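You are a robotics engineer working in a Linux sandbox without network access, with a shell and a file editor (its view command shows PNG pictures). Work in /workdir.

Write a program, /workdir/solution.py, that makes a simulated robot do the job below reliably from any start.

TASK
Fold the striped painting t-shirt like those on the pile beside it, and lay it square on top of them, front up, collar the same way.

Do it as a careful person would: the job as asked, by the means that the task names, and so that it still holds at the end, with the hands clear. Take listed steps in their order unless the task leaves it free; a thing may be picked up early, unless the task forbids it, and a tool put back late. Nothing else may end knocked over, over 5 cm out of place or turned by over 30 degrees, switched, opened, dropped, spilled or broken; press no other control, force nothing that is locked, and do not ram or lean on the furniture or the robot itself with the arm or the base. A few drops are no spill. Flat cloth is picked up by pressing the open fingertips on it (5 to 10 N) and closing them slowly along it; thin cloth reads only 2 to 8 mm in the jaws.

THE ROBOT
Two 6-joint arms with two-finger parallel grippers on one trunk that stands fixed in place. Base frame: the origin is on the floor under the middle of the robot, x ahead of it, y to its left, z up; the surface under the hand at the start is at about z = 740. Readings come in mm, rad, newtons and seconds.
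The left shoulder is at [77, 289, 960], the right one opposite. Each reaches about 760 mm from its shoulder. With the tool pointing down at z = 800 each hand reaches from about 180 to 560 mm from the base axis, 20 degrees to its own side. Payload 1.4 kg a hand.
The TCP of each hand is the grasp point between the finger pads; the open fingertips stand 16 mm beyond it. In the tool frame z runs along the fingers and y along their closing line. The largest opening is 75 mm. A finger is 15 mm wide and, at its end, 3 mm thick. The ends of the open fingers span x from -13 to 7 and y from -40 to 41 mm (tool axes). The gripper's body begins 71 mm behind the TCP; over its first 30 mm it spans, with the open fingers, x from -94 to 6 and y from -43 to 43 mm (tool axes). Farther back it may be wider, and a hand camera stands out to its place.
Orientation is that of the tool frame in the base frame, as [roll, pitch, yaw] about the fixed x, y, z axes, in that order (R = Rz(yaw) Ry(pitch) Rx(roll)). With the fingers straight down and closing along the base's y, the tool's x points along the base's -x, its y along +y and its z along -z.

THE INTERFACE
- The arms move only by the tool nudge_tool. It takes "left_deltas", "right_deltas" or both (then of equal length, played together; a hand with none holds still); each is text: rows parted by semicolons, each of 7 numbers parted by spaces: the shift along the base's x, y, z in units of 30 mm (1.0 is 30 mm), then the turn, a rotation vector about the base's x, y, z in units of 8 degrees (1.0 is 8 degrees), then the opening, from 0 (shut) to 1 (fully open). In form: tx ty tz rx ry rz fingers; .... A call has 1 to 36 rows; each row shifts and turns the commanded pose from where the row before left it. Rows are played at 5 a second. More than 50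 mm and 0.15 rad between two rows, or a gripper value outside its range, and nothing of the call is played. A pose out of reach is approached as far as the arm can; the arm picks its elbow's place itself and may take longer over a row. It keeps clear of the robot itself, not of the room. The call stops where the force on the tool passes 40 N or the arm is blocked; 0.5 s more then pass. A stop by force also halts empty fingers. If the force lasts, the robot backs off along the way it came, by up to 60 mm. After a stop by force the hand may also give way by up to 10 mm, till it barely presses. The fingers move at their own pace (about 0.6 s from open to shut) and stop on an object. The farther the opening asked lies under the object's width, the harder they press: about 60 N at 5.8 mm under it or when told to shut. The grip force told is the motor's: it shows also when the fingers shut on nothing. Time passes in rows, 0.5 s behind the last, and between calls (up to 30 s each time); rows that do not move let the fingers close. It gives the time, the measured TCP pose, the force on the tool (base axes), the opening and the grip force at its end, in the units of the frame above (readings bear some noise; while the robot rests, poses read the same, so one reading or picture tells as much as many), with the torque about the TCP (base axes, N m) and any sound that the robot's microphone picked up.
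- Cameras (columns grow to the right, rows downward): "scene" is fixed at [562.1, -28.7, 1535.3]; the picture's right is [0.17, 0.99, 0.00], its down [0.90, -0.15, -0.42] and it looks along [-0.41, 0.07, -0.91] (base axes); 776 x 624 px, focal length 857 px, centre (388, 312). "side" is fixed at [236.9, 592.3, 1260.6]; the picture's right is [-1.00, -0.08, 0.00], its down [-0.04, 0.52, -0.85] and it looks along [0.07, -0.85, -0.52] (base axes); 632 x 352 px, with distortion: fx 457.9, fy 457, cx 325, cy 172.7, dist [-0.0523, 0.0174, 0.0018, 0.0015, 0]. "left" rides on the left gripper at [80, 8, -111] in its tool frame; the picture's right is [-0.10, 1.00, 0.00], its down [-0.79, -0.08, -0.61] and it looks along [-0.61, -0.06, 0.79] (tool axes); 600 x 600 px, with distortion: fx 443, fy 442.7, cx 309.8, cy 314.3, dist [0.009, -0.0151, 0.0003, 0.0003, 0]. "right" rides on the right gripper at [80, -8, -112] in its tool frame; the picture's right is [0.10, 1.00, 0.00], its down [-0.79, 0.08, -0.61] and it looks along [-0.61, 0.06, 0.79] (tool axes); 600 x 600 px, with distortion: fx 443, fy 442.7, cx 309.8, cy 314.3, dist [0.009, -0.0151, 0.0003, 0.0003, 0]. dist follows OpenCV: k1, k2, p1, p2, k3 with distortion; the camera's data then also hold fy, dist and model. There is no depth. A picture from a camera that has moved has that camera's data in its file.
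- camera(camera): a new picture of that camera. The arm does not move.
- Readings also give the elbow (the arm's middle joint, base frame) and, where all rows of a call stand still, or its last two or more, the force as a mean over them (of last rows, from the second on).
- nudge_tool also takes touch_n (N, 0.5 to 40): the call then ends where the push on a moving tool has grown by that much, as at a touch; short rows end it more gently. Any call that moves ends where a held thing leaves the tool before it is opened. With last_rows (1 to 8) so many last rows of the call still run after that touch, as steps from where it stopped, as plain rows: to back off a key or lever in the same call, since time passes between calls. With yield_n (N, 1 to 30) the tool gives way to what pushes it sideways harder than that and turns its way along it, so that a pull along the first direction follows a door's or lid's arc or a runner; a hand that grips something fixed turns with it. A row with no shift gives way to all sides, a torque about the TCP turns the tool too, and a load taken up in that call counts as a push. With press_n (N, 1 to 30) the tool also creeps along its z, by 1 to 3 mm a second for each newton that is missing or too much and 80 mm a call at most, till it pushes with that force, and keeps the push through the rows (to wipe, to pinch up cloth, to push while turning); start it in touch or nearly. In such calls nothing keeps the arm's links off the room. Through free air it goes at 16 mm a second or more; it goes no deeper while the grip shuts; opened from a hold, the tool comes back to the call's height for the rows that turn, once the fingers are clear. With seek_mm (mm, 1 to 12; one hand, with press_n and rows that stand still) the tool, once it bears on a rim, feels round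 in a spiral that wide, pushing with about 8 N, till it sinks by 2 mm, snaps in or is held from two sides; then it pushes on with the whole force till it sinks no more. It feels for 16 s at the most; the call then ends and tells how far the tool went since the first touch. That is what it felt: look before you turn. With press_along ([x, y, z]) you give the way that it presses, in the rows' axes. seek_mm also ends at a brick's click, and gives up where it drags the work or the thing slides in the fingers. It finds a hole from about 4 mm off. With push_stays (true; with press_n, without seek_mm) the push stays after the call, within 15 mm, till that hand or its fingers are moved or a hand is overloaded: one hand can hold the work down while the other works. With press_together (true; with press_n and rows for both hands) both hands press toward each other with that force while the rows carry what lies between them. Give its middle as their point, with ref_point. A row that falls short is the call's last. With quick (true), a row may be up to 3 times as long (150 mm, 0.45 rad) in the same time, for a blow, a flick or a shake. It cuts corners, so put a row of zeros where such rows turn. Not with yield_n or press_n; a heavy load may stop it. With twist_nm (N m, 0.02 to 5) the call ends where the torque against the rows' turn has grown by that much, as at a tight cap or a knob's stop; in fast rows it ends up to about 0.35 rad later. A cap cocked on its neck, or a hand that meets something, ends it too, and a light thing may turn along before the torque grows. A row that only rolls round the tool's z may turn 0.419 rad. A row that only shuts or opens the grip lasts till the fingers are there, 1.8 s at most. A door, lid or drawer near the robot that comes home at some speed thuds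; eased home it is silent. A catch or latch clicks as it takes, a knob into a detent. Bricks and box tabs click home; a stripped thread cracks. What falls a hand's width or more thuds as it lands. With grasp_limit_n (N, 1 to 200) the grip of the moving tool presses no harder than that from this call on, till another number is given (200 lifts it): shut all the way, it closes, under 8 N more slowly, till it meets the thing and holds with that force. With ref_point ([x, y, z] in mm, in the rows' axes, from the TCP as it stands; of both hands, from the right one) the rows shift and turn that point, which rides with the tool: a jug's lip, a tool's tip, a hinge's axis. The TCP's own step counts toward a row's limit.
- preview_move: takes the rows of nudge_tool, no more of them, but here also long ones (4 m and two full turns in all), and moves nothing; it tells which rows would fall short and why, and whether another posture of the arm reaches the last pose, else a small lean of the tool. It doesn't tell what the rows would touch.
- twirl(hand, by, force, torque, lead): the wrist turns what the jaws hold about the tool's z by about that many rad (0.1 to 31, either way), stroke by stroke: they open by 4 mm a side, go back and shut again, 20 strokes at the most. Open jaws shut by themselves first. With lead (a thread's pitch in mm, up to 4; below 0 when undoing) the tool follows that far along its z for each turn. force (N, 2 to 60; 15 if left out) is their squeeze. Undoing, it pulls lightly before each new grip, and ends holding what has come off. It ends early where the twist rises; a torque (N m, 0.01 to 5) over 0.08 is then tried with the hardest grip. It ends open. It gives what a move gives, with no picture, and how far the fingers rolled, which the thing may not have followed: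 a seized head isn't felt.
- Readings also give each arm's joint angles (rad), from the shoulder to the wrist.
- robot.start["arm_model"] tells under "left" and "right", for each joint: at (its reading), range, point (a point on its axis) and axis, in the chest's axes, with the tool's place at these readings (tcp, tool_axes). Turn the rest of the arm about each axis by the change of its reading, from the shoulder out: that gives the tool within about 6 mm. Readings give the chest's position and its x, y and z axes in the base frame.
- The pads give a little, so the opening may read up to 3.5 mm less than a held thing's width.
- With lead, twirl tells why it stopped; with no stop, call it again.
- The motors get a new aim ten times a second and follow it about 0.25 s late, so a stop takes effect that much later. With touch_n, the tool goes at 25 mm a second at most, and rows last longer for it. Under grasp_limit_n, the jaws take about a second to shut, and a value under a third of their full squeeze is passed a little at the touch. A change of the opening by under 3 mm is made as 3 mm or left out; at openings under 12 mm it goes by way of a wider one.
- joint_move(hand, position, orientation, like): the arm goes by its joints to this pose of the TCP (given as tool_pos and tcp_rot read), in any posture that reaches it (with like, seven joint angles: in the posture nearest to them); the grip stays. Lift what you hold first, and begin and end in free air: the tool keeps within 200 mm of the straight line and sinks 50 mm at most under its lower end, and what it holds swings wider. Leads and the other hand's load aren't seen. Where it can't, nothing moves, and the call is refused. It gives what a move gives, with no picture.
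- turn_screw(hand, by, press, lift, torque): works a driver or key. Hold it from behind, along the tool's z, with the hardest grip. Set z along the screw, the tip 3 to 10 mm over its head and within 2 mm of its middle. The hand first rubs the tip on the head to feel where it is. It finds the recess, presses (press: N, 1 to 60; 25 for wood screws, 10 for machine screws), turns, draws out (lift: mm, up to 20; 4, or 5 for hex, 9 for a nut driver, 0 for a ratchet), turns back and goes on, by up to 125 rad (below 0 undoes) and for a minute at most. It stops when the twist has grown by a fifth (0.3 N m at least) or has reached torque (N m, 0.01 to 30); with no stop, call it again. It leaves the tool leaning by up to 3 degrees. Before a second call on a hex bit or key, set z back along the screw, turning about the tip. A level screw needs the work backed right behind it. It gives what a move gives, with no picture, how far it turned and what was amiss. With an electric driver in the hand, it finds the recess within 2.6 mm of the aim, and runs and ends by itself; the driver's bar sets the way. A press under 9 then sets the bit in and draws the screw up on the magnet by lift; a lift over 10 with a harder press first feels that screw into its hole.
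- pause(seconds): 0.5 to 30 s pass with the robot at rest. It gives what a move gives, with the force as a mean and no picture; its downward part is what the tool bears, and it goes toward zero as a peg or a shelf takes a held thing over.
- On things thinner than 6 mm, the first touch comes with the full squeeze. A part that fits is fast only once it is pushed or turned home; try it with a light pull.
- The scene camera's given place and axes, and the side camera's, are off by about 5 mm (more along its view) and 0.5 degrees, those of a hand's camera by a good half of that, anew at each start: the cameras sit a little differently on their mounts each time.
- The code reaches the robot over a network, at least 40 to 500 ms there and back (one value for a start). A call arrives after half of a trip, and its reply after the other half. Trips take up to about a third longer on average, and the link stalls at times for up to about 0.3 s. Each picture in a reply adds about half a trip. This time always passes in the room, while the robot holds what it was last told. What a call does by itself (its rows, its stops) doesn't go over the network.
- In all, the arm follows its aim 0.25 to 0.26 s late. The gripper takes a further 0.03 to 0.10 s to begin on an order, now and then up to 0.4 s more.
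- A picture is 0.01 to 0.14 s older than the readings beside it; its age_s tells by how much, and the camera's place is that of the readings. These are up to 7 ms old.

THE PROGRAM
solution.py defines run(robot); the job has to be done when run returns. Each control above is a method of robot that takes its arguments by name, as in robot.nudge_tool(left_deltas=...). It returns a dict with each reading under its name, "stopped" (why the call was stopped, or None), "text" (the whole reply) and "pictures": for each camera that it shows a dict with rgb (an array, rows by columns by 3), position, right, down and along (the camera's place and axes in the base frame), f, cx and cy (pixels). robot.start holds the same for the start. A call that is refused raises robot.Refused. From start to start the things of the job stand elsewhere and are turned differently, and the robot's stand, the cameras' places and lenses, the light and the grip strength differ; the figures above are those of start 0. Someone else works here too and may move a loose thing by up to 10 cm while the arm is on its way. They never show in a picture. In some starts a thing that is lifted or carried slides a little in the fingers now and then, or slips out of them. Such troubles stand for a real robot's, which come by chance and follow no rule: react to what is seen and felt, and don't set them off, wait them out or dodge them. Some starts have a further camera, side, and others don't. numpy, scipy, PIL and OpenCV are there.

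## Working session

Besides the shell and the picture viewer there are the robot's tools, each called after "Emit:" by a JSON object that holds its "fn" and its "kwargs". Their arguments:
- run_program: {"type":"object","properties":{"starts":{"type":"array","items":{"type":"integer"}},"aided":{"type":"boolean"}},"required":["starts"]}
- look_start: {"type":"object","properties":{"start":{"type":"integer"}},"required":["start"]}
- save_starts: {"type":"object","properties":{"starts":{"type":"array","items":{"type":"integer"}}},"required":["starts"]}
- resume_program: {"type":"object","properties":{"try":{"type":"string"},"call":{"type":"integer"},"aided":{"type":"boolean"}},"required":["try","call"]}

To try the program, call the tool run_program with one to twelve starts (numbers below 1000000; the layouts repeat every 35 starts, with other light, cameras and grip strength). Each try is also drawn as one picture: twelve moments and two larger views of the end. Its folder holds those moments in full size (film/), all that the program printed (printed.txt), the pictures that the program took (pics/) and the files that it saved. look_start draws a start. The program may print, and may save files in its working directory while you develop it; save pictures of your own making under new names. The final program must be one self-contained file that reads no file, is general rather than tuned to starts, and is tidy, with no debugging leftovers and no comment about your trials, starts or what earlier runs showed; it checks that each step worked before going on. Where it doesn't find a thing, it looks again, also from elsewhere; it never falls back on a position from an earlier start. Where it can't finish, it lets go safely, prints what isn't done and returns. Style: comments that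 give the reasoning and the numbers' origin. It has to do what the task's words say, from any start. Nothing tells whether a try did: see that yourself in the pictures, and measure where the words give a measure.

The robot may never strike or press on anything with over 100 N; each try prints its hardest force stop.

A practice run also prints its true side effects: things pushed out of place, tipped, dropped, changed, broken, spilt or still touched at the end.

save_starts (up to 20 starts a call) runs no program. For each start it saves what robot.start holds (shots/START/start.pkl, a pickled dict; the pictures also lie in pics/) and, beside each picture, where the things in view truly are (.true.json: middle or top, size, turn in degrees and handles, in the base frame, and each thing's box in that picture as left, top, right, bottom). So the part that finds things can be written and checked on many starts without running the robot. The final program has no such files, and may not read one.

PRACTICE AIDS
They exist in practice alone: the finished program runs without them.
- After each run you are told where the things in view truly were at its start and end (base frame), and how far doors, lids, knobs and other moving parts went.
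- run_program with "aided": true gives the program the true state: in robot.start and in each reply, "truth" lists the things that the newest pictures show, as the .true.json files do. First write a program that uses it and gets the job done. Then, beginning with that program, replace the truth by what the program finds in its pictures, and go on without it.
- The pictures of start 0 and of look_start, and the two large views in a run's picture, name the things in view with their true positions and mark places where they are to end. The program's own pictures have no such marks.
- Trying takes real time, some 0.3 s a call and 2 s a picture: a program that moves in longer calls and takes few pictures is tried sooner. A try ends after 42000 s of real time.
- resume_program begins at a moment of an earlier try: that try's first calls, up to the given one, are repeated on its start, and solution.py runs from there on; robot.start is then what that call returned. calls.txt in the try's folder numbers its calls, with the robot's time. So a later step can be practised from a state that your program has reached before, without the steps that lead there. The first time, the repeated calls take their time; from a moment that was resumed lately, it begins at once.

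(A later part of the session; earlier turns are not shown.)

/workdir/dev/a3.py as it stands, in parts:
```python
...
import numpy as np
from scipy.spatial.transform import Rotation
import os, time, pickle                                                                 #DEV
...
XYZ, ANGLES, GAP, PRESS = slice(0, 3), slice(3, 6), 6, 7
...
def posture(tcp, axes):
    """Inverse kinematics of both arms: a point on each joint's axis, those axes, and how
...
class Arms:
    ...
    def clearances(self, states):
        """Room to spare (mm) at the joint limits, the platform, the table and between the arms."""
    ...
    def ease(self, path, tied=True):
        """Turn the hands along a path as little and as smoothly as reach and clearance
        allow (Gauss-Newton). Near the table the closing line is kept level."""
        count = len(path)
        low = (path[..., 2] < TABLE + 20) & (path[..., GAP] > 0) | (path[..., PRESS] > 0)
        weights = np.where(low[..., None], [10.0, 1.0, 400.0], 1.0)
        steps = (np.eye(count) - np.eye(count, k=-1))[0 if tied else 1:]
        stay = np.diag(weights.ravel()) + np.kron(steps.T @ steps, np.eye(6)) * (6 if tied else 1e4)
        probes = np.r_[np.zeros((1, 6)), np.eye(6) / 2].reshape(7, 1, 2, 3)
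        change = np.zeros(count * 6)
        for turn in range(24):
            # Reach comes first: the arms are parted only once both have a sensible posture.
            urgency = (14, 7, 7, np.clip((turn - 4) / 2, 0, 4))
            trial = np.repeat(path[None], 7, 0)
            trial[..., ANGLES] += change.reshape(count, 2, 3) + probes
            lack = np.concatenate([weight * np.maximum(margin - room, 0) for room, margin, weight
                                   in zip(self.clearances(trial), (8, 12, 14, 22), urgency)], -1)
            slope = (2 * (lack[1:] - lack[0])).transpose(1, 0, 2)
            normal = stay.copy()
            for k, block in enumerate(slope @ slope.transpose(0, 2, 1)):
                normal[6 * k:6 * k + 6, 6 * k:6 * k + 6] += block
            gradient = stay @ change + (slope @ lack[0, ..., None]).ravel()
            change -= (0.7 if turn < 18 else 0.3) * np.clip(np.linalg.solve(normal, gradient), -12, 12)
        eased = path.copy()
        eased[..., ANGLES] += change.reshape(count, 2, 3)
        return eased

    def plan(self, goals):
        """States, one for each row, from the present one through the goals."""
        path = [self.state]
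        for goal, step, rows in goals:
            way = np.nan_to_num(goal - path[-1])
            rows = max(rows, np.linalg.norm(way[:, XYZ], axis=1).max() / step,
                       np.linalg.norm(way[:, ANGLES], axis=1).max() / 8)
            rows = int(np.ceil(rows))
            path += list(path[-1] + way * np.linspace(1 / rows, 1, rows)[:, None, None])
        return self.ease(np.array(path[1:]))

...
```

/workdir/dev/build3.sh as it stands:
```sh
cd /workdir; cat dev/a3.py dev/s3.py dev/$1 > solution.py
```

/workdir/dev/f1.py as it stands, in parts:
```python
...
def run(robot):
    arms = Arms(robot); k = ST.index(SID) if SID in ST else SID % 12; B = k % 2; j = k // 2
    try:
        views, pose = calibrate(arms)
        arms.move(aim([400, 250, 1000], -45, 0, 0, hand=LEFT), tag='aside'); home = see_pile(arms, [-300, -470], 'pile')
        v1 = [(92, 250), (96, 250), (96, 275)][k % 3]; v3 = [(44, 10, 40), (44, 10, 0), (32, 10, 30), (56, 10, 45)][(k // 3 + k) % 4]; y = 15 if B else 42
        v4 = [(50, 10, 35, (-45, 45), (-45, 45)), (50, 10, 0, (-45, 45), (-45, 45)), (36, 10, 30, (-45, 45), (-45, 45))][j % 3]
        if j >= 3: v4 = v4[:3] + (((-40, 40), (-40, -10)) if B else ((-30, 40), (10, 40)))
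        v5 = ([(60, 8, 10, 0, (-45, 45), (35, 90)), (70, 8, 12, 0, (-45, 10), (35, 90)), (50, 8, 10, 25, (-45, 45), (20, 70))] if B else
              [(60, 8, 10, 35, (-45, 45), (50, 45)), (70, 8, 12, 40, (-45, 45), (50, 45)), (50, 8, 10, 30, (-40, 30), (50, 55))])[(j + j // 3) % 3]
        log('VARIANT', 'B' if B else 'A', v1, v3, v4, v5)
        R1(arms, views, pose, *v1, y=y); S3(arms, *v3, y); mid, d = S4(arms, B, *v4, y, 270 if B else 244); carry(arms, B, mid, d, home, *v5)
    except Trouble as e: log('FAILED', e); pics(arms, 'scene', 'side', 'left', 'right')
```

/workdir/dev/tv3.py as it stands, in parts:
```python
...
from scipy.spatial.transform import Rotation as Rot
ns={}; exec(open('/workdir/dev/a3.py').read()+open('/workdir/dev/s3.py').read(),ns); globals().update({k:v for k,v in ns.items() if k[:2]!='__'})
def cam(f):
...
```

```bash
cd /workdir && python3 - <<'EOF'
s=open('/workdir/dev/a3.py').read()
a=s.index('        change = np.zeros(count * 6)'); b=s.index('    def plan(')
s=s[:a]+'''
        def shortfalls(changes, parting):
            trial = np.repeat(path[None], len(changes), 0)
            trial[..., ANGLES] += changes
            rooms = zip(self.clearances(trial), (8, 12, 14, 22), (14, 7, 7, parting))
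            return np.concatenate([weight * np.maximum(margin - room, 0)
                                   for room, margin, weight in rooms], -1)

        change = np.zeros(count * 6)
        # Reach comes first: the arms are parted only once both have a sensible posture.
        for parting in (0, 0, 0, 0.5, 1, 2) + (4,) * 14:
            lack = shortfalls(change.reshape(count, 2, 3) + probes, parting)
            slope = (2 * (lack[1:] - lack[0])).transpose(1, 0, 2)
            normal = stay + block_diag(*(slope @ slope.transpose(0, 2, 1)))
            step = np.linalg.solve(normal, stay @ change + (slope @ lack[0, ..., None]).ravel())
            trials = change - np.outer([1, 0.5, 0.2, 0.05], np.clip(step, -15, 15))
            costs = (shortfalls(trials.reshape(-1, count, 2, 3), parting) ** 2).sum((1, 2))
            change = trials[np.argmin(costs + (trials @ stay * trials).sum(1))]
        eased = path.copy()
        eased[..., ANGLES] += change.reshape(count, 2, 3)
        return eased

'''+s[b:]
s=s.replace("from scipy.spatial","from scipy.linalg import block_diag\nfrom scipy.spatial")
open('/workdir/dev/a3.py','w').write(s)
EOF
bash dev/build3.sh f1.py; python3 dev/dry3.py 1,2,5,7,8,11,13,20,21,22,23,29 2>/dev/null | cut -c1-200; grep -E '^.. (hang|laypile)' /tmp/dry/start23/log.txt
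```

```text
1 time 141 cpu 3.6
2 time 143 cpu 3.5
5 time 141 cpu 3.4
7 time 141 cpu 3.5
8 time 141 cpu 3.4
11 time 142 cpu 3.4
13 time 143 cpu 3.4
!! hang slack/stand/table/gap [ -9. 137.  48.  16.] rows [24, 24, 0, 18] of 25 end [ 224. -200.  977.   34.   -6.  -11.  224. -300.  977.   28.    1.    0.]
20 time 142 cpu 3.4
21 time 142 cpu 3.5
22 time 143 cpu 3.6
23 time 142 cpu 3.5
29 time 143 cpu 3.7
.. hang slack/stand/table/gap [  5. 142.  56.  21.] rows [14, 25, 0, 17] of 26 end [ 224. -191.  983.   47.   -5.  -13.  224. -305.  983.   41.    0.    3.]
.. laypile slack/stand/table/gap [  8. 120. 127.  21.] rows [12, 1, 12, 1] of 13 end [ 392. -191.  806.   53.   -5.  -16.  392. -305.  806.   43.    1.    1.]
```

```bash
cd /workdir && sed -i 's/(70, 8, 12, 40, (-45, 45), (50, 45))/(56, 8, 13, 40, (-45, 45), (50, 45))/' dev/f1.py && bash dev/build3.sh f1.py; python3 dev/dry3.py 5,13 2>/dev/null | cut -c1-200
```

```text
5 time 141 cpu 3.8
13 time 142 cpu 3.6
```

Emit:
{"fn": "run_program", "kwargs": {"starts": [1,2,5,7,8,11,13,20,21,22,23,29], "aided": true}}

```text
start 1: the program ran to its end; ended at 159 s after 100 calls; force stops 0; side effects: none; picture: runs/012_start1/film.png
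truly, at the start (base frame, mm): striped t-shirt middle [411.0, -8.0, 742.0], its own corners (two of the hem, then the upper outer ends) [[177.0, 155.0, 742.0], [183.0, -178.0, 742.0], [530.0, -258.0, 743.0], [521.0, 247.0, 743.0]], the middle of its top edge [614.0, -4.0, 742.0], 100% lying open; folded striped t-shirt middle [330.0, -425.0, 771.0], turned -89.0 degrees; folded striped t-shirt middle [340.0, -421.0, 750.0], turned -91.0 degrees
truly, at the end (base frame, mm): striped t-shirt middle [332.0, -400.0, 785.0], its own corners (two of the hem, then the upper outer ends) [[360.0, -290.0, 751.0], [414.0, -408.0, 783.0], [428.0, -520.0, 745.0], [371.0, -362.0, 794.0]], the middle of its top edge [451.0, -367.0, 783.0], 36% lying open; folded striped t-shirt middle [343.0, -418.0, 771.0], turned -85.0 degrees

start 2: the program ran to its end; ended at 20 s after 19 calls; force stops 0; side effects: none; picture: runs/012_start2/film.png
truly, at the start (base frame, mm): striped t-shirt middle [430.0, 9.0, 742.0], its own corners (two of the hem, then the upper outer ends) [[232.0, 215.0, 742.0], [172.0, -113.0, 742.0], [497.0, -260.0, 743.0], [588.0, 237.0, 743.0]], the middle of its top edge [630.0, -27.0, 742.0], 100% lying open; folded striped t-shirt middle [330.0, -475.0, 771.0], turned -89.0 degrees; folded striped t-shirt middle [340.0, -471.0, 750.0], turned -91.0 degrees
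truly, at the end (base frame, mm): striped t-shirt middle [430.0, 9.0, 742.0], its own corners (two of the hem, then the upper outer ends) [[232.0, 215.0, 742.0], [172.0, -113.0, 742.0], [497.0, -260.0, 743.0], [588.0, 237.0, 743.0]], the middle of its top edge [630.0, -27.0, 742.0], 100% lying open; brush crock middle [745.0, 490.0, 840.0], turned 77.0 degrees

start 5: the program ran to its end; ended at 126 s after 100 calls; force stops 0; side effects: none; picture: runs/012_start5/film.png
truly, at the start (base frame, mm): striped t-shirt middle [455.0, 38.0, 742.0], its own corners (two of the hem, then the upper outer ends) [[176.0, 98.0, 742.0], [308.0, -207.0, 742.0], [660.0, -149.0, 743.0], [460.0, 315.0, 743.0]], the middle of its top edge [641.0, 118.0, 742.0], 100% lying open; folded striped t-shirt middle [330.0, -425.0, 771.0], turned -89.0 degrees; folded striped t-shirt middle [340.0, -421.0, 750.0], turned -91.0 degrees
truly, at the end (base frame, mm): striped t-shirt middle [320.0, -392.0, 789.0], its own corners (two of the hem, then the upper outer ends) [[355.0, -316.0, 753.0], [366.0, -320.0, 778.0], [395.0, -486.0, 783.0], [343.0, -400.0, 793.0]], the middle of its top edge [438.0, -387.0, 783.0], 32% lying open; folded striped t-shirt middle [339.0, -421.0, 771.0], turned -85.0 degrees; folded striped t-shirt middle [349.0, -414.0, 750.0], turned -88.0 degrees

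start 7: the program ran to its end; ended at 20 s after 19 calls; force stops 0; side effects: none; picture: runs/012_start7/film.png
truly, at the start (base frame, mm): striped t-shirt middle [446.0, 98.0, 742.0], its own corners (two of the hem, then the upper outer ends) [[186.0, 215.0, 742.0], [252.0, -111.0, 742.0], [609.0, -126.0, 743.0], [508.0, 368.0, 743.0]], the middle of its top edge [645.0, 139.0, 742.0], 100% lying open; folded striped t-shirt middle [330.0, -375.0, 771.0], turned -89.0 degrees; folded striped t-shirt middle [340.0, -371.0, 750.0], turned -91.0 degrees
truly, at the end (base frame, mm): striped t-shirt middle [446.0, 98.0, 742.0], its own corners (two of the hem, then the upper outer ends) [[186.0, 215.0, 742.0], [252.0, -111.0, 742.0], [609.0, -126.0, 743.0], [508.0, 368.0, 743.0]], the middle of its top edge [645.0, 139.0, 742.0], 100% lying open

start 8: the program ran to its end; ended at 37 s after 24 calls; force stops 0; side effects: painting tee is still touched; picture: runs/012_start8/film.png
truly, at the start (base frame, mm): striped t-shirt middle [457.0, 64.0, 742.0], its own corners (two of the hem, then the upper outer ends) [[220.0, 223.0, 742.0], [232.0, -110.0, 742.0], [581.0, -184.0, 743.0], [563.0, 320.0, 743.0]], the middle of its top edge [660.0, 71.0, 742.0], 100% lying open; folded striped t-shirt middle [330.0, -425.0, 771.0], turned -89.0 degrees; folded striped t-shirt middle [340.0, -421.0, 750.0], turned -91.0 degrees
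truly, at the end (base frame, mm): striped t-shirt middle [461.0, 76.0, 743.0], its own corners (two of the hem, then the upper outer ends) [[231.0, 234.0, 742.0], [234.0, -91.0, 742.0], [581.0, -166.0, 742.0], [584.0, 304.0, 742.0]], the middle of its top edge [662.0, 88.0, 742.0], 99% lying open

start 11: the program ran to its end; ended at 111 s after 82 calls; force stops 0; side effects: tee pile was pushed out of place; painting tee is still touched; picture: runs/012_start11/film.png
truly, at the start (base frame, mm): striped t-shirt middle [466.0, 78.0, 742.0], its own corners (two of the hem, then the upper outer ends) [[227.0, 234.0, 742.0], [243.0, -99.0, 742.0], [593.0, -168.0, 743.0], [569.0, 336.0, 743.0]], the middle of its top edge [669.0, 88.0, 742.0], 100% lying open; folded striped t-shirt middle [330.0, -375.0, 771.0], turned -89.0 degrees; folded striped t-shirt middle [340.0, -371.0, 750.0], turned -91.0 degrees
truly, at the end (base frame, mm): striped t-shirt middle [432.0, 130.0, 774.0], its own corners (two of the hem, then the upper outer ends) [[462.0, 41.0, 815.0], [294.0, 84.0, 816.0], [399.0, 168.0, 757.0], [448.0, 108.0, 748.0]], the middle of its top edge [456.0, 74.0, 816.0], 30% lying open; folded striped t-shirt middle [330.0, -205.0, 771.0], turned -87.0 degrees; folded striped t-shirt middle [342.0, -207.0, 750.0], turned -89.0 degrees

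start 13: the program ran to its end; ended at 63 s after 39 calls; force stops 0; side effects: painting tee is still touched; picture: runs/012_start13/film.png
truly, at the start (base frame, mm): striped t-shirt middle [474.0, 17.0, 742.0], its own corners (two of the hem, then the upper outer ends) [[211.0, 128.0, 742.0], [285.0, -197.0, 742.0], [642.0, -204.0, 743.0], [530.0, 288.0, 743.0]], the middle of its top edge [672.0, 62.0, 742.0], 100% lying open; folded striped t-shirt middle [330.0, -425.0, 771.0], turned -89.0 degrees; folded striped t-shirt middle [340.0, -421.0, 750.0], turned -91.0 degrees
truly, at the end (base frame, mm): striped t-shirt middle [434.0, 79.0, 747.0], its own corners (two of the hem, then the upper outer ends) [[490.0, -134.0, 744.0], [324.0, -105.0, 742.0], [242.0, 147.0, 741.0], [420.0, 180.0, 770.0]], the middle of its top edge [467.0, 268.0, 742.0], 76% lying open; folded striped t-shirt middle [340.0, -421.0, 750.0], turned -91.0 degrees; folded striped t-shirt middle [330.0, -425.0, 771.0], turned -89.0 degrees

start 20: the program ran to its end; ended at 92 s after 58 calls; force stops 0; side effects: painting tee is still touched; picture: runs/012_start20/film.png
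truly, at the start (base frame, mm): striped t-shirt middle [459.0, 41.0, 742.0], its own corners (two of the hem, then the upper outer ends) [[191.0, 137.0, 742.0], [282.0, -183.0, 742.0], [638.0, -171.0, 743.0], [500.0, 315.0, 743.0]], the middle of its top edge [654.0, 96.0, 742.0], 100% lying open; folded striped t-shirt middle [330.0, -425.0, 771.0], turned -89.0 degrees; folded striped t-shirt middle [340.0, -421.0, 750.0], turned -91.0 degrees
truly, at the end (base frame, mm): striped t-shirt middle [461.0, 69.0, 796.0], its own corners (two of the hem, then the upper outer ends) [[491.0, -124.0, 752.0], [419.0, -124.0, 766.0], [412.0, 139.0, 857.0], [435.0, 159.0, 854.0]], the middle of its top edge [469.0, 222.0, 876.0], 50% lying open; brush crock middle [745.0, 540.0, 840.0], turned 77.0 degrees

start 21: the program ran to its end; ended at 163 s after 100 calls; force stops 0; side effects: none; picture: runs/012_start21/film.png
truly, at the start (base frame, mm): striped t-shirt middle [411.0, 65.0, 742.0], its own corners (two of the hem, then the upper outer ends) [[172.0, 221.0, 742.0], [188.0, -112.0, 742.0], [538.0, -181.0, 743.0], [514.0, 323.0, 743.0]], the middle of its top edge [614.0, 75.0, 742.0], 100% lying open; folded striped t-shirt middle [330.0, -425.0, 771.0], turned -89.0 degrees; folded striped t-shirt middle [340.0, -421.0, 750.0], turned -91.0 degrees
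truly, at the end (base frame, mm): striped t-shirt middle [331.0, -407.0, 790.0], its own corners (two of the hem, then the upper outer ends) [[370.0, -294.0, 750.0], [411.0, -351.0, 794.0], [400.0, -502.0, 782.0], [374.0, -426.0, 786.0]], the middle of its top edge [443.0, -382.0, 783.0], 33% lying open; folded striped t-shirt middle [347.0, -417.0, 771.0], turned -84.0 degrees; folded striped t-shirt middle [358.0, -410.0, 750.0], turned -84.0 degrees

start 22: the program ran to its end; ended at 23 s after 19 calls; force stops 0; side effects: none; picture: runs/012_start22/film.png
truly, at the start (base frame, mm): striped t-shirt middle [418.0, 41.0, 742.0], its own corners (two of the hem, then the upper outer ends) [[203.0, 229.0, 742.0], [172.0, -103.0, 742.0], [509.0, -221.0, 743.0], [556.0, 282.0, 743.0]], the middle of its top edge [620.0, 22.0, 742.0], 100% lying open; folded striped t-shirt middle [330.0, -425.0, 771.0], turned -89.0 degrees; folded striped t-shirt middle [340.0, -421.0, 750.0], turned -91.0 degrees
truly, at the end (base frame, mm): striped t-shirt middle [418.0, 41.0, 742.0], its own corners (two of the hem, then the upper outer ends) [[203.0, 229.0, 742.0], [172.0, -103.0, 742.0], [509.0, -221.0, 743.0], [556.0, 282.0, 743.0]], the middle of its top edge [620.0, 22.0, 742.0], 100% lying open

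start 23: the program ran to its end; ended at 85 s after 57 calls; force stops 0; side effects: painting tee is still touched; picture: runs/012_start23/film.png
truly, at the start (base frame, mm): striped t-shirt middle [402.0, 40.0, 742.0], its own corners (two of the hem, then the upper outer ends) [[165.0, 199.0, 742.0], [176.0, -133.0, 742.0], [525.0, -208.0, 743.0], [509.0, 296.0, 743.0]], the middle of its top edge [605.0, 47.0, 742.0], 100% lying open; folded striped t-shirt middle [330.0, -425.0, 771.0], turned -89.0 degrees; folded striped t-shirt middle [340.0, -421.0, 750.0], turned -91.0 degrees
truly, at the end (base frame, mm): striped t-shirt middle [465.0, 65.0, 746.0], its own corners (two of the hem, then the upper outer ends) [[508.0, -159.0, 752.0], [387.0, -160.0, 764.0], [421.0, 171.0, 765.0], [427.0, 182.0, 746.0]], the middle of its top edge [474.0, 265.0, 742.0], 63% lying open; folded striped t-shirt middle [340.0, -421.0, 750.0], turned -91.0 degrees; folded striped t-shirt middle [330.0, -425.0, 771.0], turned -89.0 degrees

start 29: the program ran to its end; ended at 64 s after 58 calls; force stops 0; side effects: painting tee is still touched; picture: runs/012_start29/film.png
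truly, at the start (base frame, mm): striped t-shirt middle [460.0, 49.0, 742.0], its own corners (two of the hem, then the upper outer ends) [[194.0, 152.0, 742.0], [277.0, -170.0, 742.0], [634.0, -167.0, 743.0], [508.0, 321.0, 743.0]], the middle of its top edge [656.0, 99.0, 742.0], 100% lying open; folded striped t-shirt middle [330.0, -425.0, 771.0], turned -89.0 degrees; folded striped t-shirt middle [340.0, -421.0, 750.0], turned -91.0 degrees
truly, at the end (base frame, mm): striped t-shirt middle [463.0, 66.0, 790.0], its own corners (two of the hem, then the upper outer ends) [[488.0, -131.0, 746.0], [395.0, -137.0, 754.0], [441.0, 150.0, 838.0], [439.0, 161.0, 845.0]], the middle of its top edge [468.0, 221.0, 875.0], 53% lying open; brush crock middle [745.0, 540.0, 840.0], turned 77.0 degrees
```

```bash
cd /workdir; for s in 1 2 5 7 8 11 13 20 21 22 23 29; do echo "== $s"; grep -E 'VARIANT' runs/012_start$s/log.txt; grep -B3 FAILED runs/012_start$s/log.txt | cut -c1-420; done; cat runs/012_start21/log.txt | grep -v '^\.\.' | cut -c1-220
```

```text
== 1
VARIANT A (92, 250) (44, 10, 40) (50, 10, 35, (-45, 45), (-45, 45)) (60, 8, 10, 35, (-45, 45), (50, 45))
== 2
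VARIANT B (96, 250) (44, 10, 0) (50, 10, 35, (-45, 45), (-45, 45)) (60, 8, 10, 0, (-45, 45), (35, 90))
.. hover slack/stand/table/gap [ 7. 65. 82. 22.] rows [13, 17, 17, 17] of 18 end [602.  78. 785. -24.  35.   1. 251. 142. 785.   6.  -6.   2.]
[hover] rows 18 t=19.6 real 10  ['right hand out of reach, approached as far as the arm can: row 14 (row 14: the arm would meet the other arm; short by 15.0 mm and 0.035 rad)']
     tips [596.7 132.5 863.1 282.8  74.7 867.1] w [36.2 36.2]
FAILED a move was stopped: out of reach
== 5
VARIANT A (96, 275) (32, 10, 30) (50, 10, 0, (-45, 45), (-45, 45)) (56, 8, 13, 40, (-45, 45), (50, 45))
== 7
VARIANT B (92, 250) (44, 10, 40) (50, 10, 0, (-45, 45), (-45, 45)) (70, 8, 12, 0, (-45, 10), (35, 90))
.. hover slack/stand/table/gap [  8.  30. 121.  37.] rows [13, 17, 17, 17] of 18 end [582. 225. 785.   2.  15.  -1. 235. 148. 785.  60.  -0.   2.]
[hover] rows 18 t=19.6 real 11 stopped in row 18 (left hand): the arm was blocked (arm near the other arm); the commanded pose is now the measured one ['left hand out of reach, approached as far as the arm can: row 17 (row 17: the arm would meet the other arm; short by 13.0 mm and 0.017 rad)', 'right hand out of reach, approached as far as the arm can: row 17 (row 17: the arm would meet the other arm; short by 14.0 m
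     tips [578.5 258.4 832.3 253.4 111.7 833. ] w [36.1 36.1]
FAILED a move was stopped: stopped in row 18 (left hand): the arm was blocked (arm near the other arm); the commanded pose is now the measured one
== 8
VARIANT A (96, 250) (44, 10, 0) (36, 10, 30, (-45, 45), (-45, 45)) (50, 8, 10, 30, (-40, 30), (50, 55))
.. pinch slack/stand/table/gap [ 7.  9. 43. 50.] rows [3, 3, 3, 0] of 11 end [610. 175. 740.  -9.  32.   1. 253. 157. 740.  12.  -8.   5.]
[pinch] rows 11 t=34.3 real 420  
     off [ 2.5 -2.9  2.7  3.  -4.3  8.6] F [-5.5, 0.6, 10.1] [3.4, 1.9, 11.3] w [3.1 0. ]
FAILED pinch missed
== 11
VARIANT B (96, 275) (32, 10, 30) (36, 10, 30, (-45, 45), (-45, 45)) (50, 8, 10, 25, (-45, 45), (20, 70))
.. hang slack/stand/table/gap [ 7. 22. 85. 21.] rows [10, 0, 0, 8] of 31 end [ 213.  -82.  990.   20.    0.   -4.  230. -338.  990.   70.    0.   -1.]
[hang] rows 33 t=110.0 real 48  ['right hand out of reach, approached as far as the arm can: row 6 (row 6: the arm would meet the other arm; short by 3.0 mm and 0.0 rad)']
     tips [510.9  28.9 823.5 278.1 110.1 821.5] w [3.  4.2]
FAILED a move was stopped: out of reach
== 13
VARIANT A (92, 250) (44, 10, 40) (50, 10, 35, (-30, 40), (10, 40)) (56, 8, 13, 40, (-45, 45), (50, 45))
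.. pinch slack/stand/table/gap [39. 18. 77. 28.] rows [3, 3, 3, 0] of 11 end [ 265.  126.  740. -114.    5.    1.  289.  -67.  740.   66.    6.    1.]
[pinch] rows 11 t=60.3 real 24  ["left hand out of reach, approached as far as the arm can: row 3 (row 3: the arm would meet the robot's body; short by 4.0 mm and 0.0 rad)"]
     tips [243.5 135.7 744.2 270.3 -62.9 742.6] w [44.5 43.7]
FAILED a move was stopped: out of reach
== 20
VARIANT B (96, 250) (44, 10, 0) (50, 10, 35, (-40, 40), (-40, -10)) (70, 8, 12, 0, (-45, 10), (35, 90))
.. slide slack/stand/table/gap [ 7. 75. 74. 21.] rows [9, 0, 0, 6] of 10 end [ 534.  190. 1010.  -38.   24.    8.  354.  181. 1010.   22.   39.    8.]
[slide] rows 10 t=89.9 real 65  ['right hand out of reach, approached as far as the arm can: row 6 (row 6: the arm would meet the other arm; short by 13.0 mm and 0.035 rad)']
     tips [531.8 190.5 892.8 356.2 177.6 878.2] w [3.4 3.6]
FAILED a move was stopped: out of reach
== 21
VARIANT A (96, 275) (32, 10, 30) (50, 10, 0, (-30, 40), (10, 40)) (50, 8, 10, 30, (-40, 30), (50, 55))
== 22
VARIANT B (92, 250) (44, 10, 40) (50, 10, 0, (-40, 40), (-40, -10)) (50, 8, 10, 25, (-45, 45), (20, 70))
.. hover slack/stand/table/gap [ 8. 51. 89. 25.] rows [17, 17, 17, 15] of 18 end [586. 120. 785. -16.  31.   1. 231. 153. 785.  -2. -20.   1.]
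[hover] rows 18 t=22.0 real 12  ['left hand out of reach, approached as far as the arm can: row 16 (row 16: the arm would meet the other arm; short by 14.0 mm and 0.017 rad)']
     tips [584.6 156.8 838.5 245.9 126.2 823.5] w [36.3 36. ]
FAILED a move was stopped: out of reach
== 23
VARIANT A (96, 250) (44, 10, 0) (36, 10, 30, (-30, 40), (10, 40)) (60, 8, 10, 35, (-45, 45), (50, 45))
.. pinch slack/stand/table/gap [18. 53. 60. 56.] rows [0, 3, 3, 0] of 11 end [ 370. -132.  741.  -28.   26.    0.  548. -140.  741.   42.    9.   -1.]
[pinch] rows 11 t=81.8 real 58  
     off [-1.6 -1.4  5.4 -1.9 -4.   2.9] F [-1.5, -0.7, 12.2] [2.7, 0.6, 11.1] w [0.  2.3]
FAILED pinch missed
== 29
VARIANT B (96, 275) (32, 10, 30) (36, 10, 30, (-40, 40), (-40, -10)) (60, 8, 10, 0, (-45, 45), (35, 90))
.. slide slack/stand/table/gap [ 8. 84. 74. 22.] rows [9, 0, 0, 5] of 10 end [ 554.  191. 1010.  -42.   24.   11.  360.  191. 1010.   22.   43.   11.]
[slide] rows 10 t=63.1 real 57  ['right hand out of reach, approached as far as the arm can: row 6 (row 6: the arm would meet the other arm; short by 14.0 mm and 0.035 rad)']
     tips [551.6 191.4 894.3 359.2 185.9 872.2] w [2.2 4.1]
FAILED a move was stopped: out of reach
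[look] rows 12 t=3.2 real 8  
     off [-0.9 -0.5 -0.4 -0.3  1.1 -1.9] F [-4.8, 0.8, -3.2] [-5.1, -2.3, -3.3] w [75. 75.]
[cal] rows 7 t=6.6 real 7  
     off [ 0.7  2.   3.3 -1.  -0.6  0.2] F [0.1, 0.5, 2.2] [-3.9, -2.0, -0.2] w [75. 75.]
[cal] rows 10 t=10.7 real 8  
     off [-1.2 -1.   3.6 -0.1 -1.5  1.2] F [9.3, -1.6, 1.1] [0.1, -0.8, 0.8] w [75. 75.]
    shirt [181.9  55.1   2.9] [array([ 54., 100.]), array([ 53., 100.]), array([ 32., 100.]), array([ 23., 100.]), array([ 22., 100.]), array([ 28., 100.])] [[ 1.2 -0.2  0.8 -0.1 -1.1  1.9]
 [-0.1 -0.   0.5 -0.3  0.8  2.9]]
[aside] rows 5 t=14.2 real 6  
     off [ 2.  -0.4 -4.6  0.1 -0.5 -0.8] F [9.2, -1.2, 4.8] [1.4, 2.6, 0.4] w [75. 75.]
[see pile] rows 10 t=17.1 real 9  
     off [ 0.1 -0.  -3.  -0.4  1.7 -0.4] F [0.2, 1.2, -0.8] [3.2, 2.0, 0.9] w [75. 75.]
[see pile] rows 4 t=19.3 real 5  
     off [ 0.  -0.  -2.5 -0.3  0.2 -0.6] F [2.1, -0.1, 1.3] [-6.3, 0.8, -6.0] w [75. 75.]
    pile [ 330.3 -419.8    0.8  225.6  185.1] [99.8 99.7]
VARIANT A (96, 275) (32, 10, 30) (50, 10, 0, (-30, 40), (10, 40)) (50, 8, 10, 30, (-40, 30), (50, 55))
    pinch [564.2 173.8 208.1 151.4] [ -7.1  10.   -0.   -4.7 -21.9   1.4]
[hover] rows 19 t=24.9 real 13  
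     off [ 0.9  1.7 -0.7 -0.8 -1.9  2.9] F [12.9, -2.7, -1.4] [-4.1, -6.7, 0.9] w [36.1 36.1]
    shirt [179.7  55.6   2.9] [array([ 54., 100.]), array([ 53., 100.]), array([ 32., 100.]), array([ 22., 100.]), array([ 22., 100.]), array([ 28., 100.]), array([ 14., 100.]), array([16., 99.])] [[ 1.  -0.6  0.8  0.3 -
 [ 0.1  0.2  0.5 -0.4  0.7  3.1]]
[pinch] rows 11 t=31.1 real 178  
     off [-3.3  3.3  2.  -2.9 -0.9  8.8] F [-0.1, 0.3, 9.5] [2.2, 1.3, 10.0] w [2.9 3.1]
[R1] rows 36 t=40.4 real 332  
[R1] rows 4 t=42.0 real 61  
     off [-0.  -7.3  2.5 -1.2  7.8  1.7] F [-14.5, 0.6, 1.1] [-9.5, -3.9, 0.6] w [2.6 2.6]
[release] rows 4 t=45.2 real 104  
     off [-0.5 -3.3 -3.9  0.7  1.8 -3.2] F [-1.1, 0.2, 0.1] [-10.1, -4.5, -0.5] w [25.5 25.5]
[look] rows 19 t=49.9 real 19  
     off [ 0.7 -0.8 -3.1  3.7 -0.4 -2. ] F [6.1, -2.5, 3.2] [-0.2, -1.0, -1.0] w [72.6 75. ]
    R1 box [ 232. -164.] [578. 276.]
    edges [ 233.2  140.   332.  -149.1] crease [ -2.8 551.6]
    pinch [ 241.4  138.3  340.6 -147.4] [-87.2   0.    0.   92.8   0.    0. ]
[hover] rows 8 t=54.5 real 8  
     off [ 1.8 -4.7  2.1  4.3 -2.2  1.3] F [0.9, 0.9, 2.4] [1.1, 0.1, 2.8] w [31.9 31.9]
[pinch] rows 11 t=58.7 real 100  
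     off [-3.6 -0.3  3.  -6.  -4.5  2.1] F [-2.6, 0.0, 11.5] [-2.9, -0.1, 9.5] w [1.8 2.9]
    fold [119.2  44.6] way [194.5  45.2]
[S3] rows 13 t=63.2 real 110  
     off [-3.4  0.3  0.8 -1.5 -1.1  0.9] F [-9.6, 4.3, 1.7] [-4.1, -1.5, 2.2] w [1.8 2.9]
[release] rows 6 t=67.0 real 68  
     off [-1.1  2.3 -6.6 -1.4 -1.3 -3.3] F [-8.2, 3.9, 0.0] [-0.7, -0.1, -4.0] w [29.7 29.7]
[look] rows 5 t=68.8 real 8  
     off [-1.5 -0.8 -4.7 -0.5  1.2 -3.3] F [0.0, -0.6, -2.0] [-0.7, -0.8, -2.3] w [74.8 74.8]
    S3 box [ 346. -162.] [576. 278.]
    hem [ 381.6 -157.6  569.3 -150.5] shoulders [571.9 249.2 348.  230. ] tips 268.7131789341901
    pinch [ 390.6 -146.9  562.2 -138.3] [-28.7  26.    0.   41.2  13.6  -0. ]
[hover] rows 12 t=74.3 real 11  
     off [ 1.2  4.9 -0.7  1.4 -0.9  3.4] F [-5.7, 9.4, 0.4] [5.6, 1.6, 0.6] w [49.9 49.9]
[pinch] rows 11 t=78.9 real 83  
     off [ 2.7 -4.9  6.5  0.8 -5.5  2.6] F [-1.3, -0.3, 14.2] [2.7, -0.2, 11.9] w [4.6 3.7]
    length 393.91747915055487 held 32.64139693806833 reach 186.41067736245205 other end at [468.2  60.8]
[slide] rows 9 t=82.6 real 75  
     off [-0.3 -0.  -5.3 -0.4  2.  -5.5] F [0.0, 0.8, -1.3] [4.4, 2.3, 1.3] w [4.4 3.5]
[S4] rows 10 t=86.5 real 71  
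     off [-1.7 -1.1 -2.8 -1.3 -0.6  1.3] F [2.7, -3.2, 0.2] [-13.5, -10.2, 0.4] w [4.4 3.5]
[release] rows 4 t=89.6 real 43  
     off [-1.8  1.1 -2.7 -0.6  0.3 -5.8] F [-0.1, 1.5, -1.6] [-5.4, -5.6, -2.3] w [30.4 29.7]
[look] rows 14 t=93.3 real 18  
     off [-2.1 -1.3 -6.2  2.4  0.1 -1.3] F [-0.8, -0.1, -2.8] [4.5, 2.8, 2.5] w [75.  74.6]
    S4 box [ 352. -114.] [582. 138.]
[aside] rows 8 t=97.9 real 8  
     off [-0.8 -0.7 -2.4  2.3 -0.1 -1.5] F [4.5, -0.8, 2.2] [1.2, 1.4, 1.4] w [75.  74.6]
[push] rows 36 t=106.2 real 24  
[push] rows 7 t=108.4 real 10  
     off [-0.9 -0.3 -2.5 -0.5  0.9 -3.4] F [1.0, -0.1, -0.3] [-1.2, 0.8, -2.4] w [75.  74.6]
[see pile] rows 26 t=114.5 real 13  
     off [-0.9 -0.2 -2.5  0.7 -1.  -3.2] F [0.4, -0.7, 0.0] [-4.6, -3.9, -5.0] w [75.  74.6]
    pile [ 334.7 -246.     3.4  225.7  187.1] [ 62.4 100. ]
    pinch [568.   96.9 366.2  69.2] [-38.4  16.5   0.   31.3  28.    0. ]
[hover] rows 18 t=119.7 real 10  
     off [ 0.1  2.1 -0.  -0.9 -3.6  1.8] F [8.6, -3.9, 0.5] [-5.6, -7.2, 0.5] w [49.9 49.9]
[pinch] rows 11 t=124.3 real 73  
     off [-2.   3.3  0.9  3.9  6.5  5.5] F [0.9, 0.9, 15.9] [-2.8, -2.0, 16.7] w [3.5 4.4]
    corners [575.8 111.2 355.4  81.4] span,L,back [181.  180.5  70.7] plow [ True  True]
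[hang] rows 26 t=131.4 real 146  
     off [ 1.8 -1.4 -1.9  3.1  2.7  0.6] F [0.9, -1.3, 1.0] [3.7, 1.7, 3.6] w [3.3 4.4]
[laypile] rows 14 t=137.2 real 81  
     off [-4.6 -5.7  3.4 -3.6 -0.9  1.9] F [-1.2, 2.3, 1.8] [-7.7, -0.4, 1.0] w [3.3 4.4]
[release] rows 6 t=141.2 real 60  
     off [ 1.  -0.5 -5.4  2.1 -0.5 -4.1] F [0.7, -0.2, -1.8] [-4.8, -0.3, -2.9] w [34.3 34.3]
[aside] rows 16 t=145.3 real 11  
     off [-2.3 -2.3 -3.   2.1 -0.2 -3.8] F [-2.6, 0.4, -4.0] [0.2, 0.1, -0.7] w [34.3 34.3]
[see pile] rows 7 t=147.6 real 6  
     off [-2.5 -1.9 -2.8  3.8 -0.9 -3. ] F [0.1, -1.2, -1.5] [6.3, 3.5, 4.0] w [34.3 75. ]
    pile [ 324.8 -224.2 -171.5  240.8  200.4] [68.5 90.8]
[sideview] rows 7 t=151.7 real 6  
     off [-2.4 -2.1 -2.7 -0.1 -1.5  2.2] F [0.5, 0.0, -1.4] [-5.9, 4.9, -0.9] w [34.3 75. ]
[up] rows 3 t=153.7 real 4  
     off [-2.4 -2.  -2.6  1.9 -2.1 -2.3] F [0.2, 0.1, -1.3] [-0.4, -0.3, -2.3] w [34.3 75. ]
[push] rows 25 t=159.7 real 94  
     off [-2.4 -2.1 -2.3 -5.  -4.8 -1.9] F [-0.3, -1.0, -0.5] [-2.4, -2.3, -2.8] w [34.3 75. ]
[see pile] rows 5 t=161.6 real 19  
     off [-2.3 -2.2 -2.3  0.5 -0.  -4.4] F [-0.3, -0.8, -0.9] [3.7, 2.7, 1.7] w [34.3 75. ]
    pile [ 342.2 -399.6   14.4  235.9  195.7] [91.2 80.5]
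```

View /workdir/runs/012_start21/film.png

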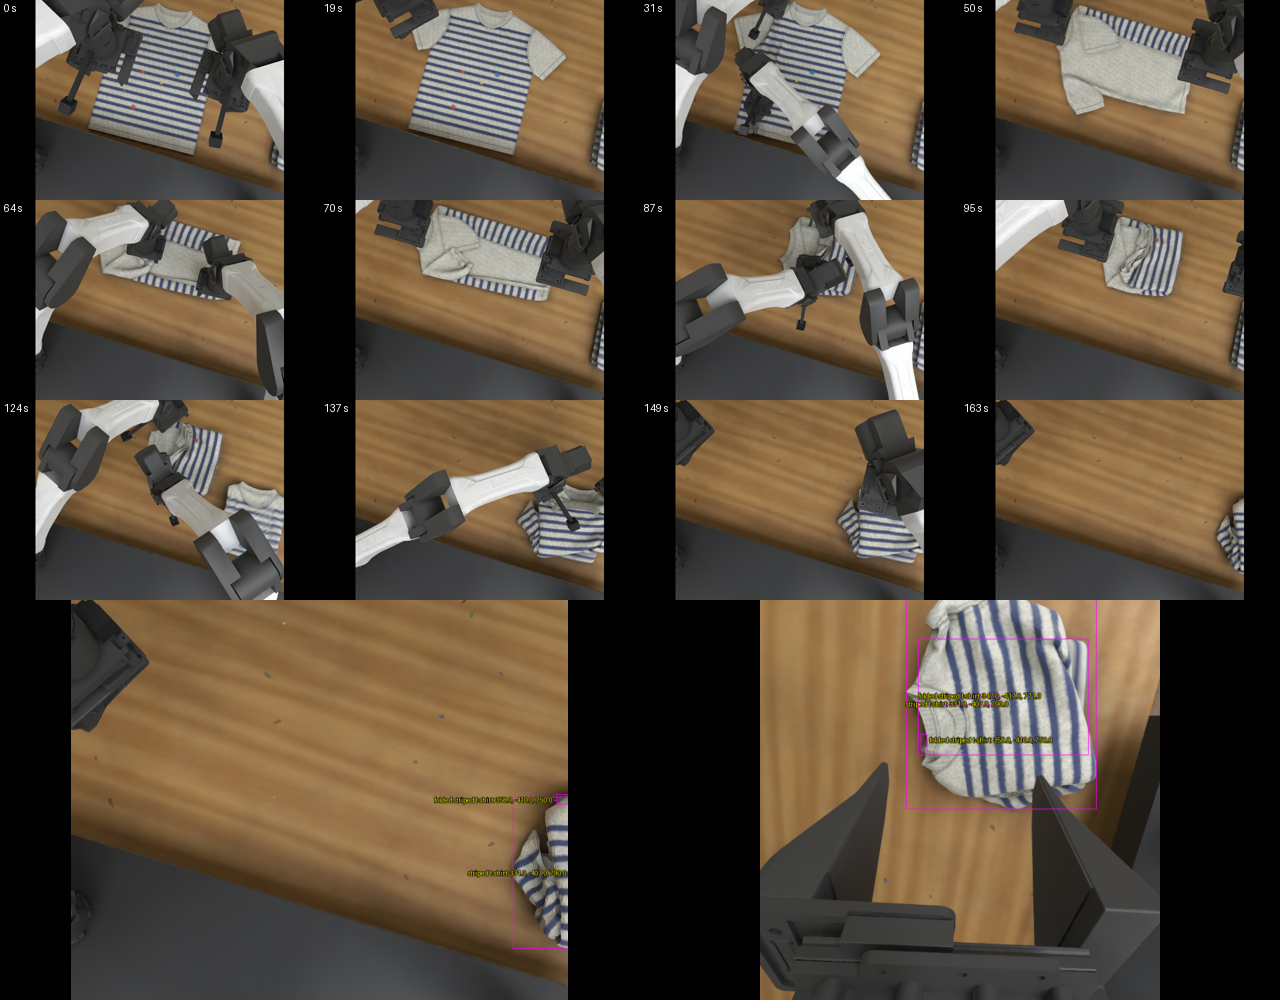

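```bash
cd /workdir; ls; ls runs | tail -30; wc -l dev/a3.py dev/s3.py dev/f1.py; cat dev/build3.sh
```

```text
dev
pics
runs
shots
solution.py
start0
010_start28
010_start30
010_start32
010_start5
010_start6
010_start8
011_start0
011_start10
011_start14
011_start17
011_start18
011_start25
011_start3
011_start32
011_start34
011_start4
011_start6
011_start9
012_start1
012_start11
012_start13
012_start2
012_start20
012_start21
012_start22
012_start23
012_start29
012_start5
012_start7
012_start8
  280 dev/a3.py
  207 dev/s3.py
  151 dev/f1.py
  638 total
cd /workdir; cat dev/a3.py dev/s3.py dev/$1 > solution.py
```

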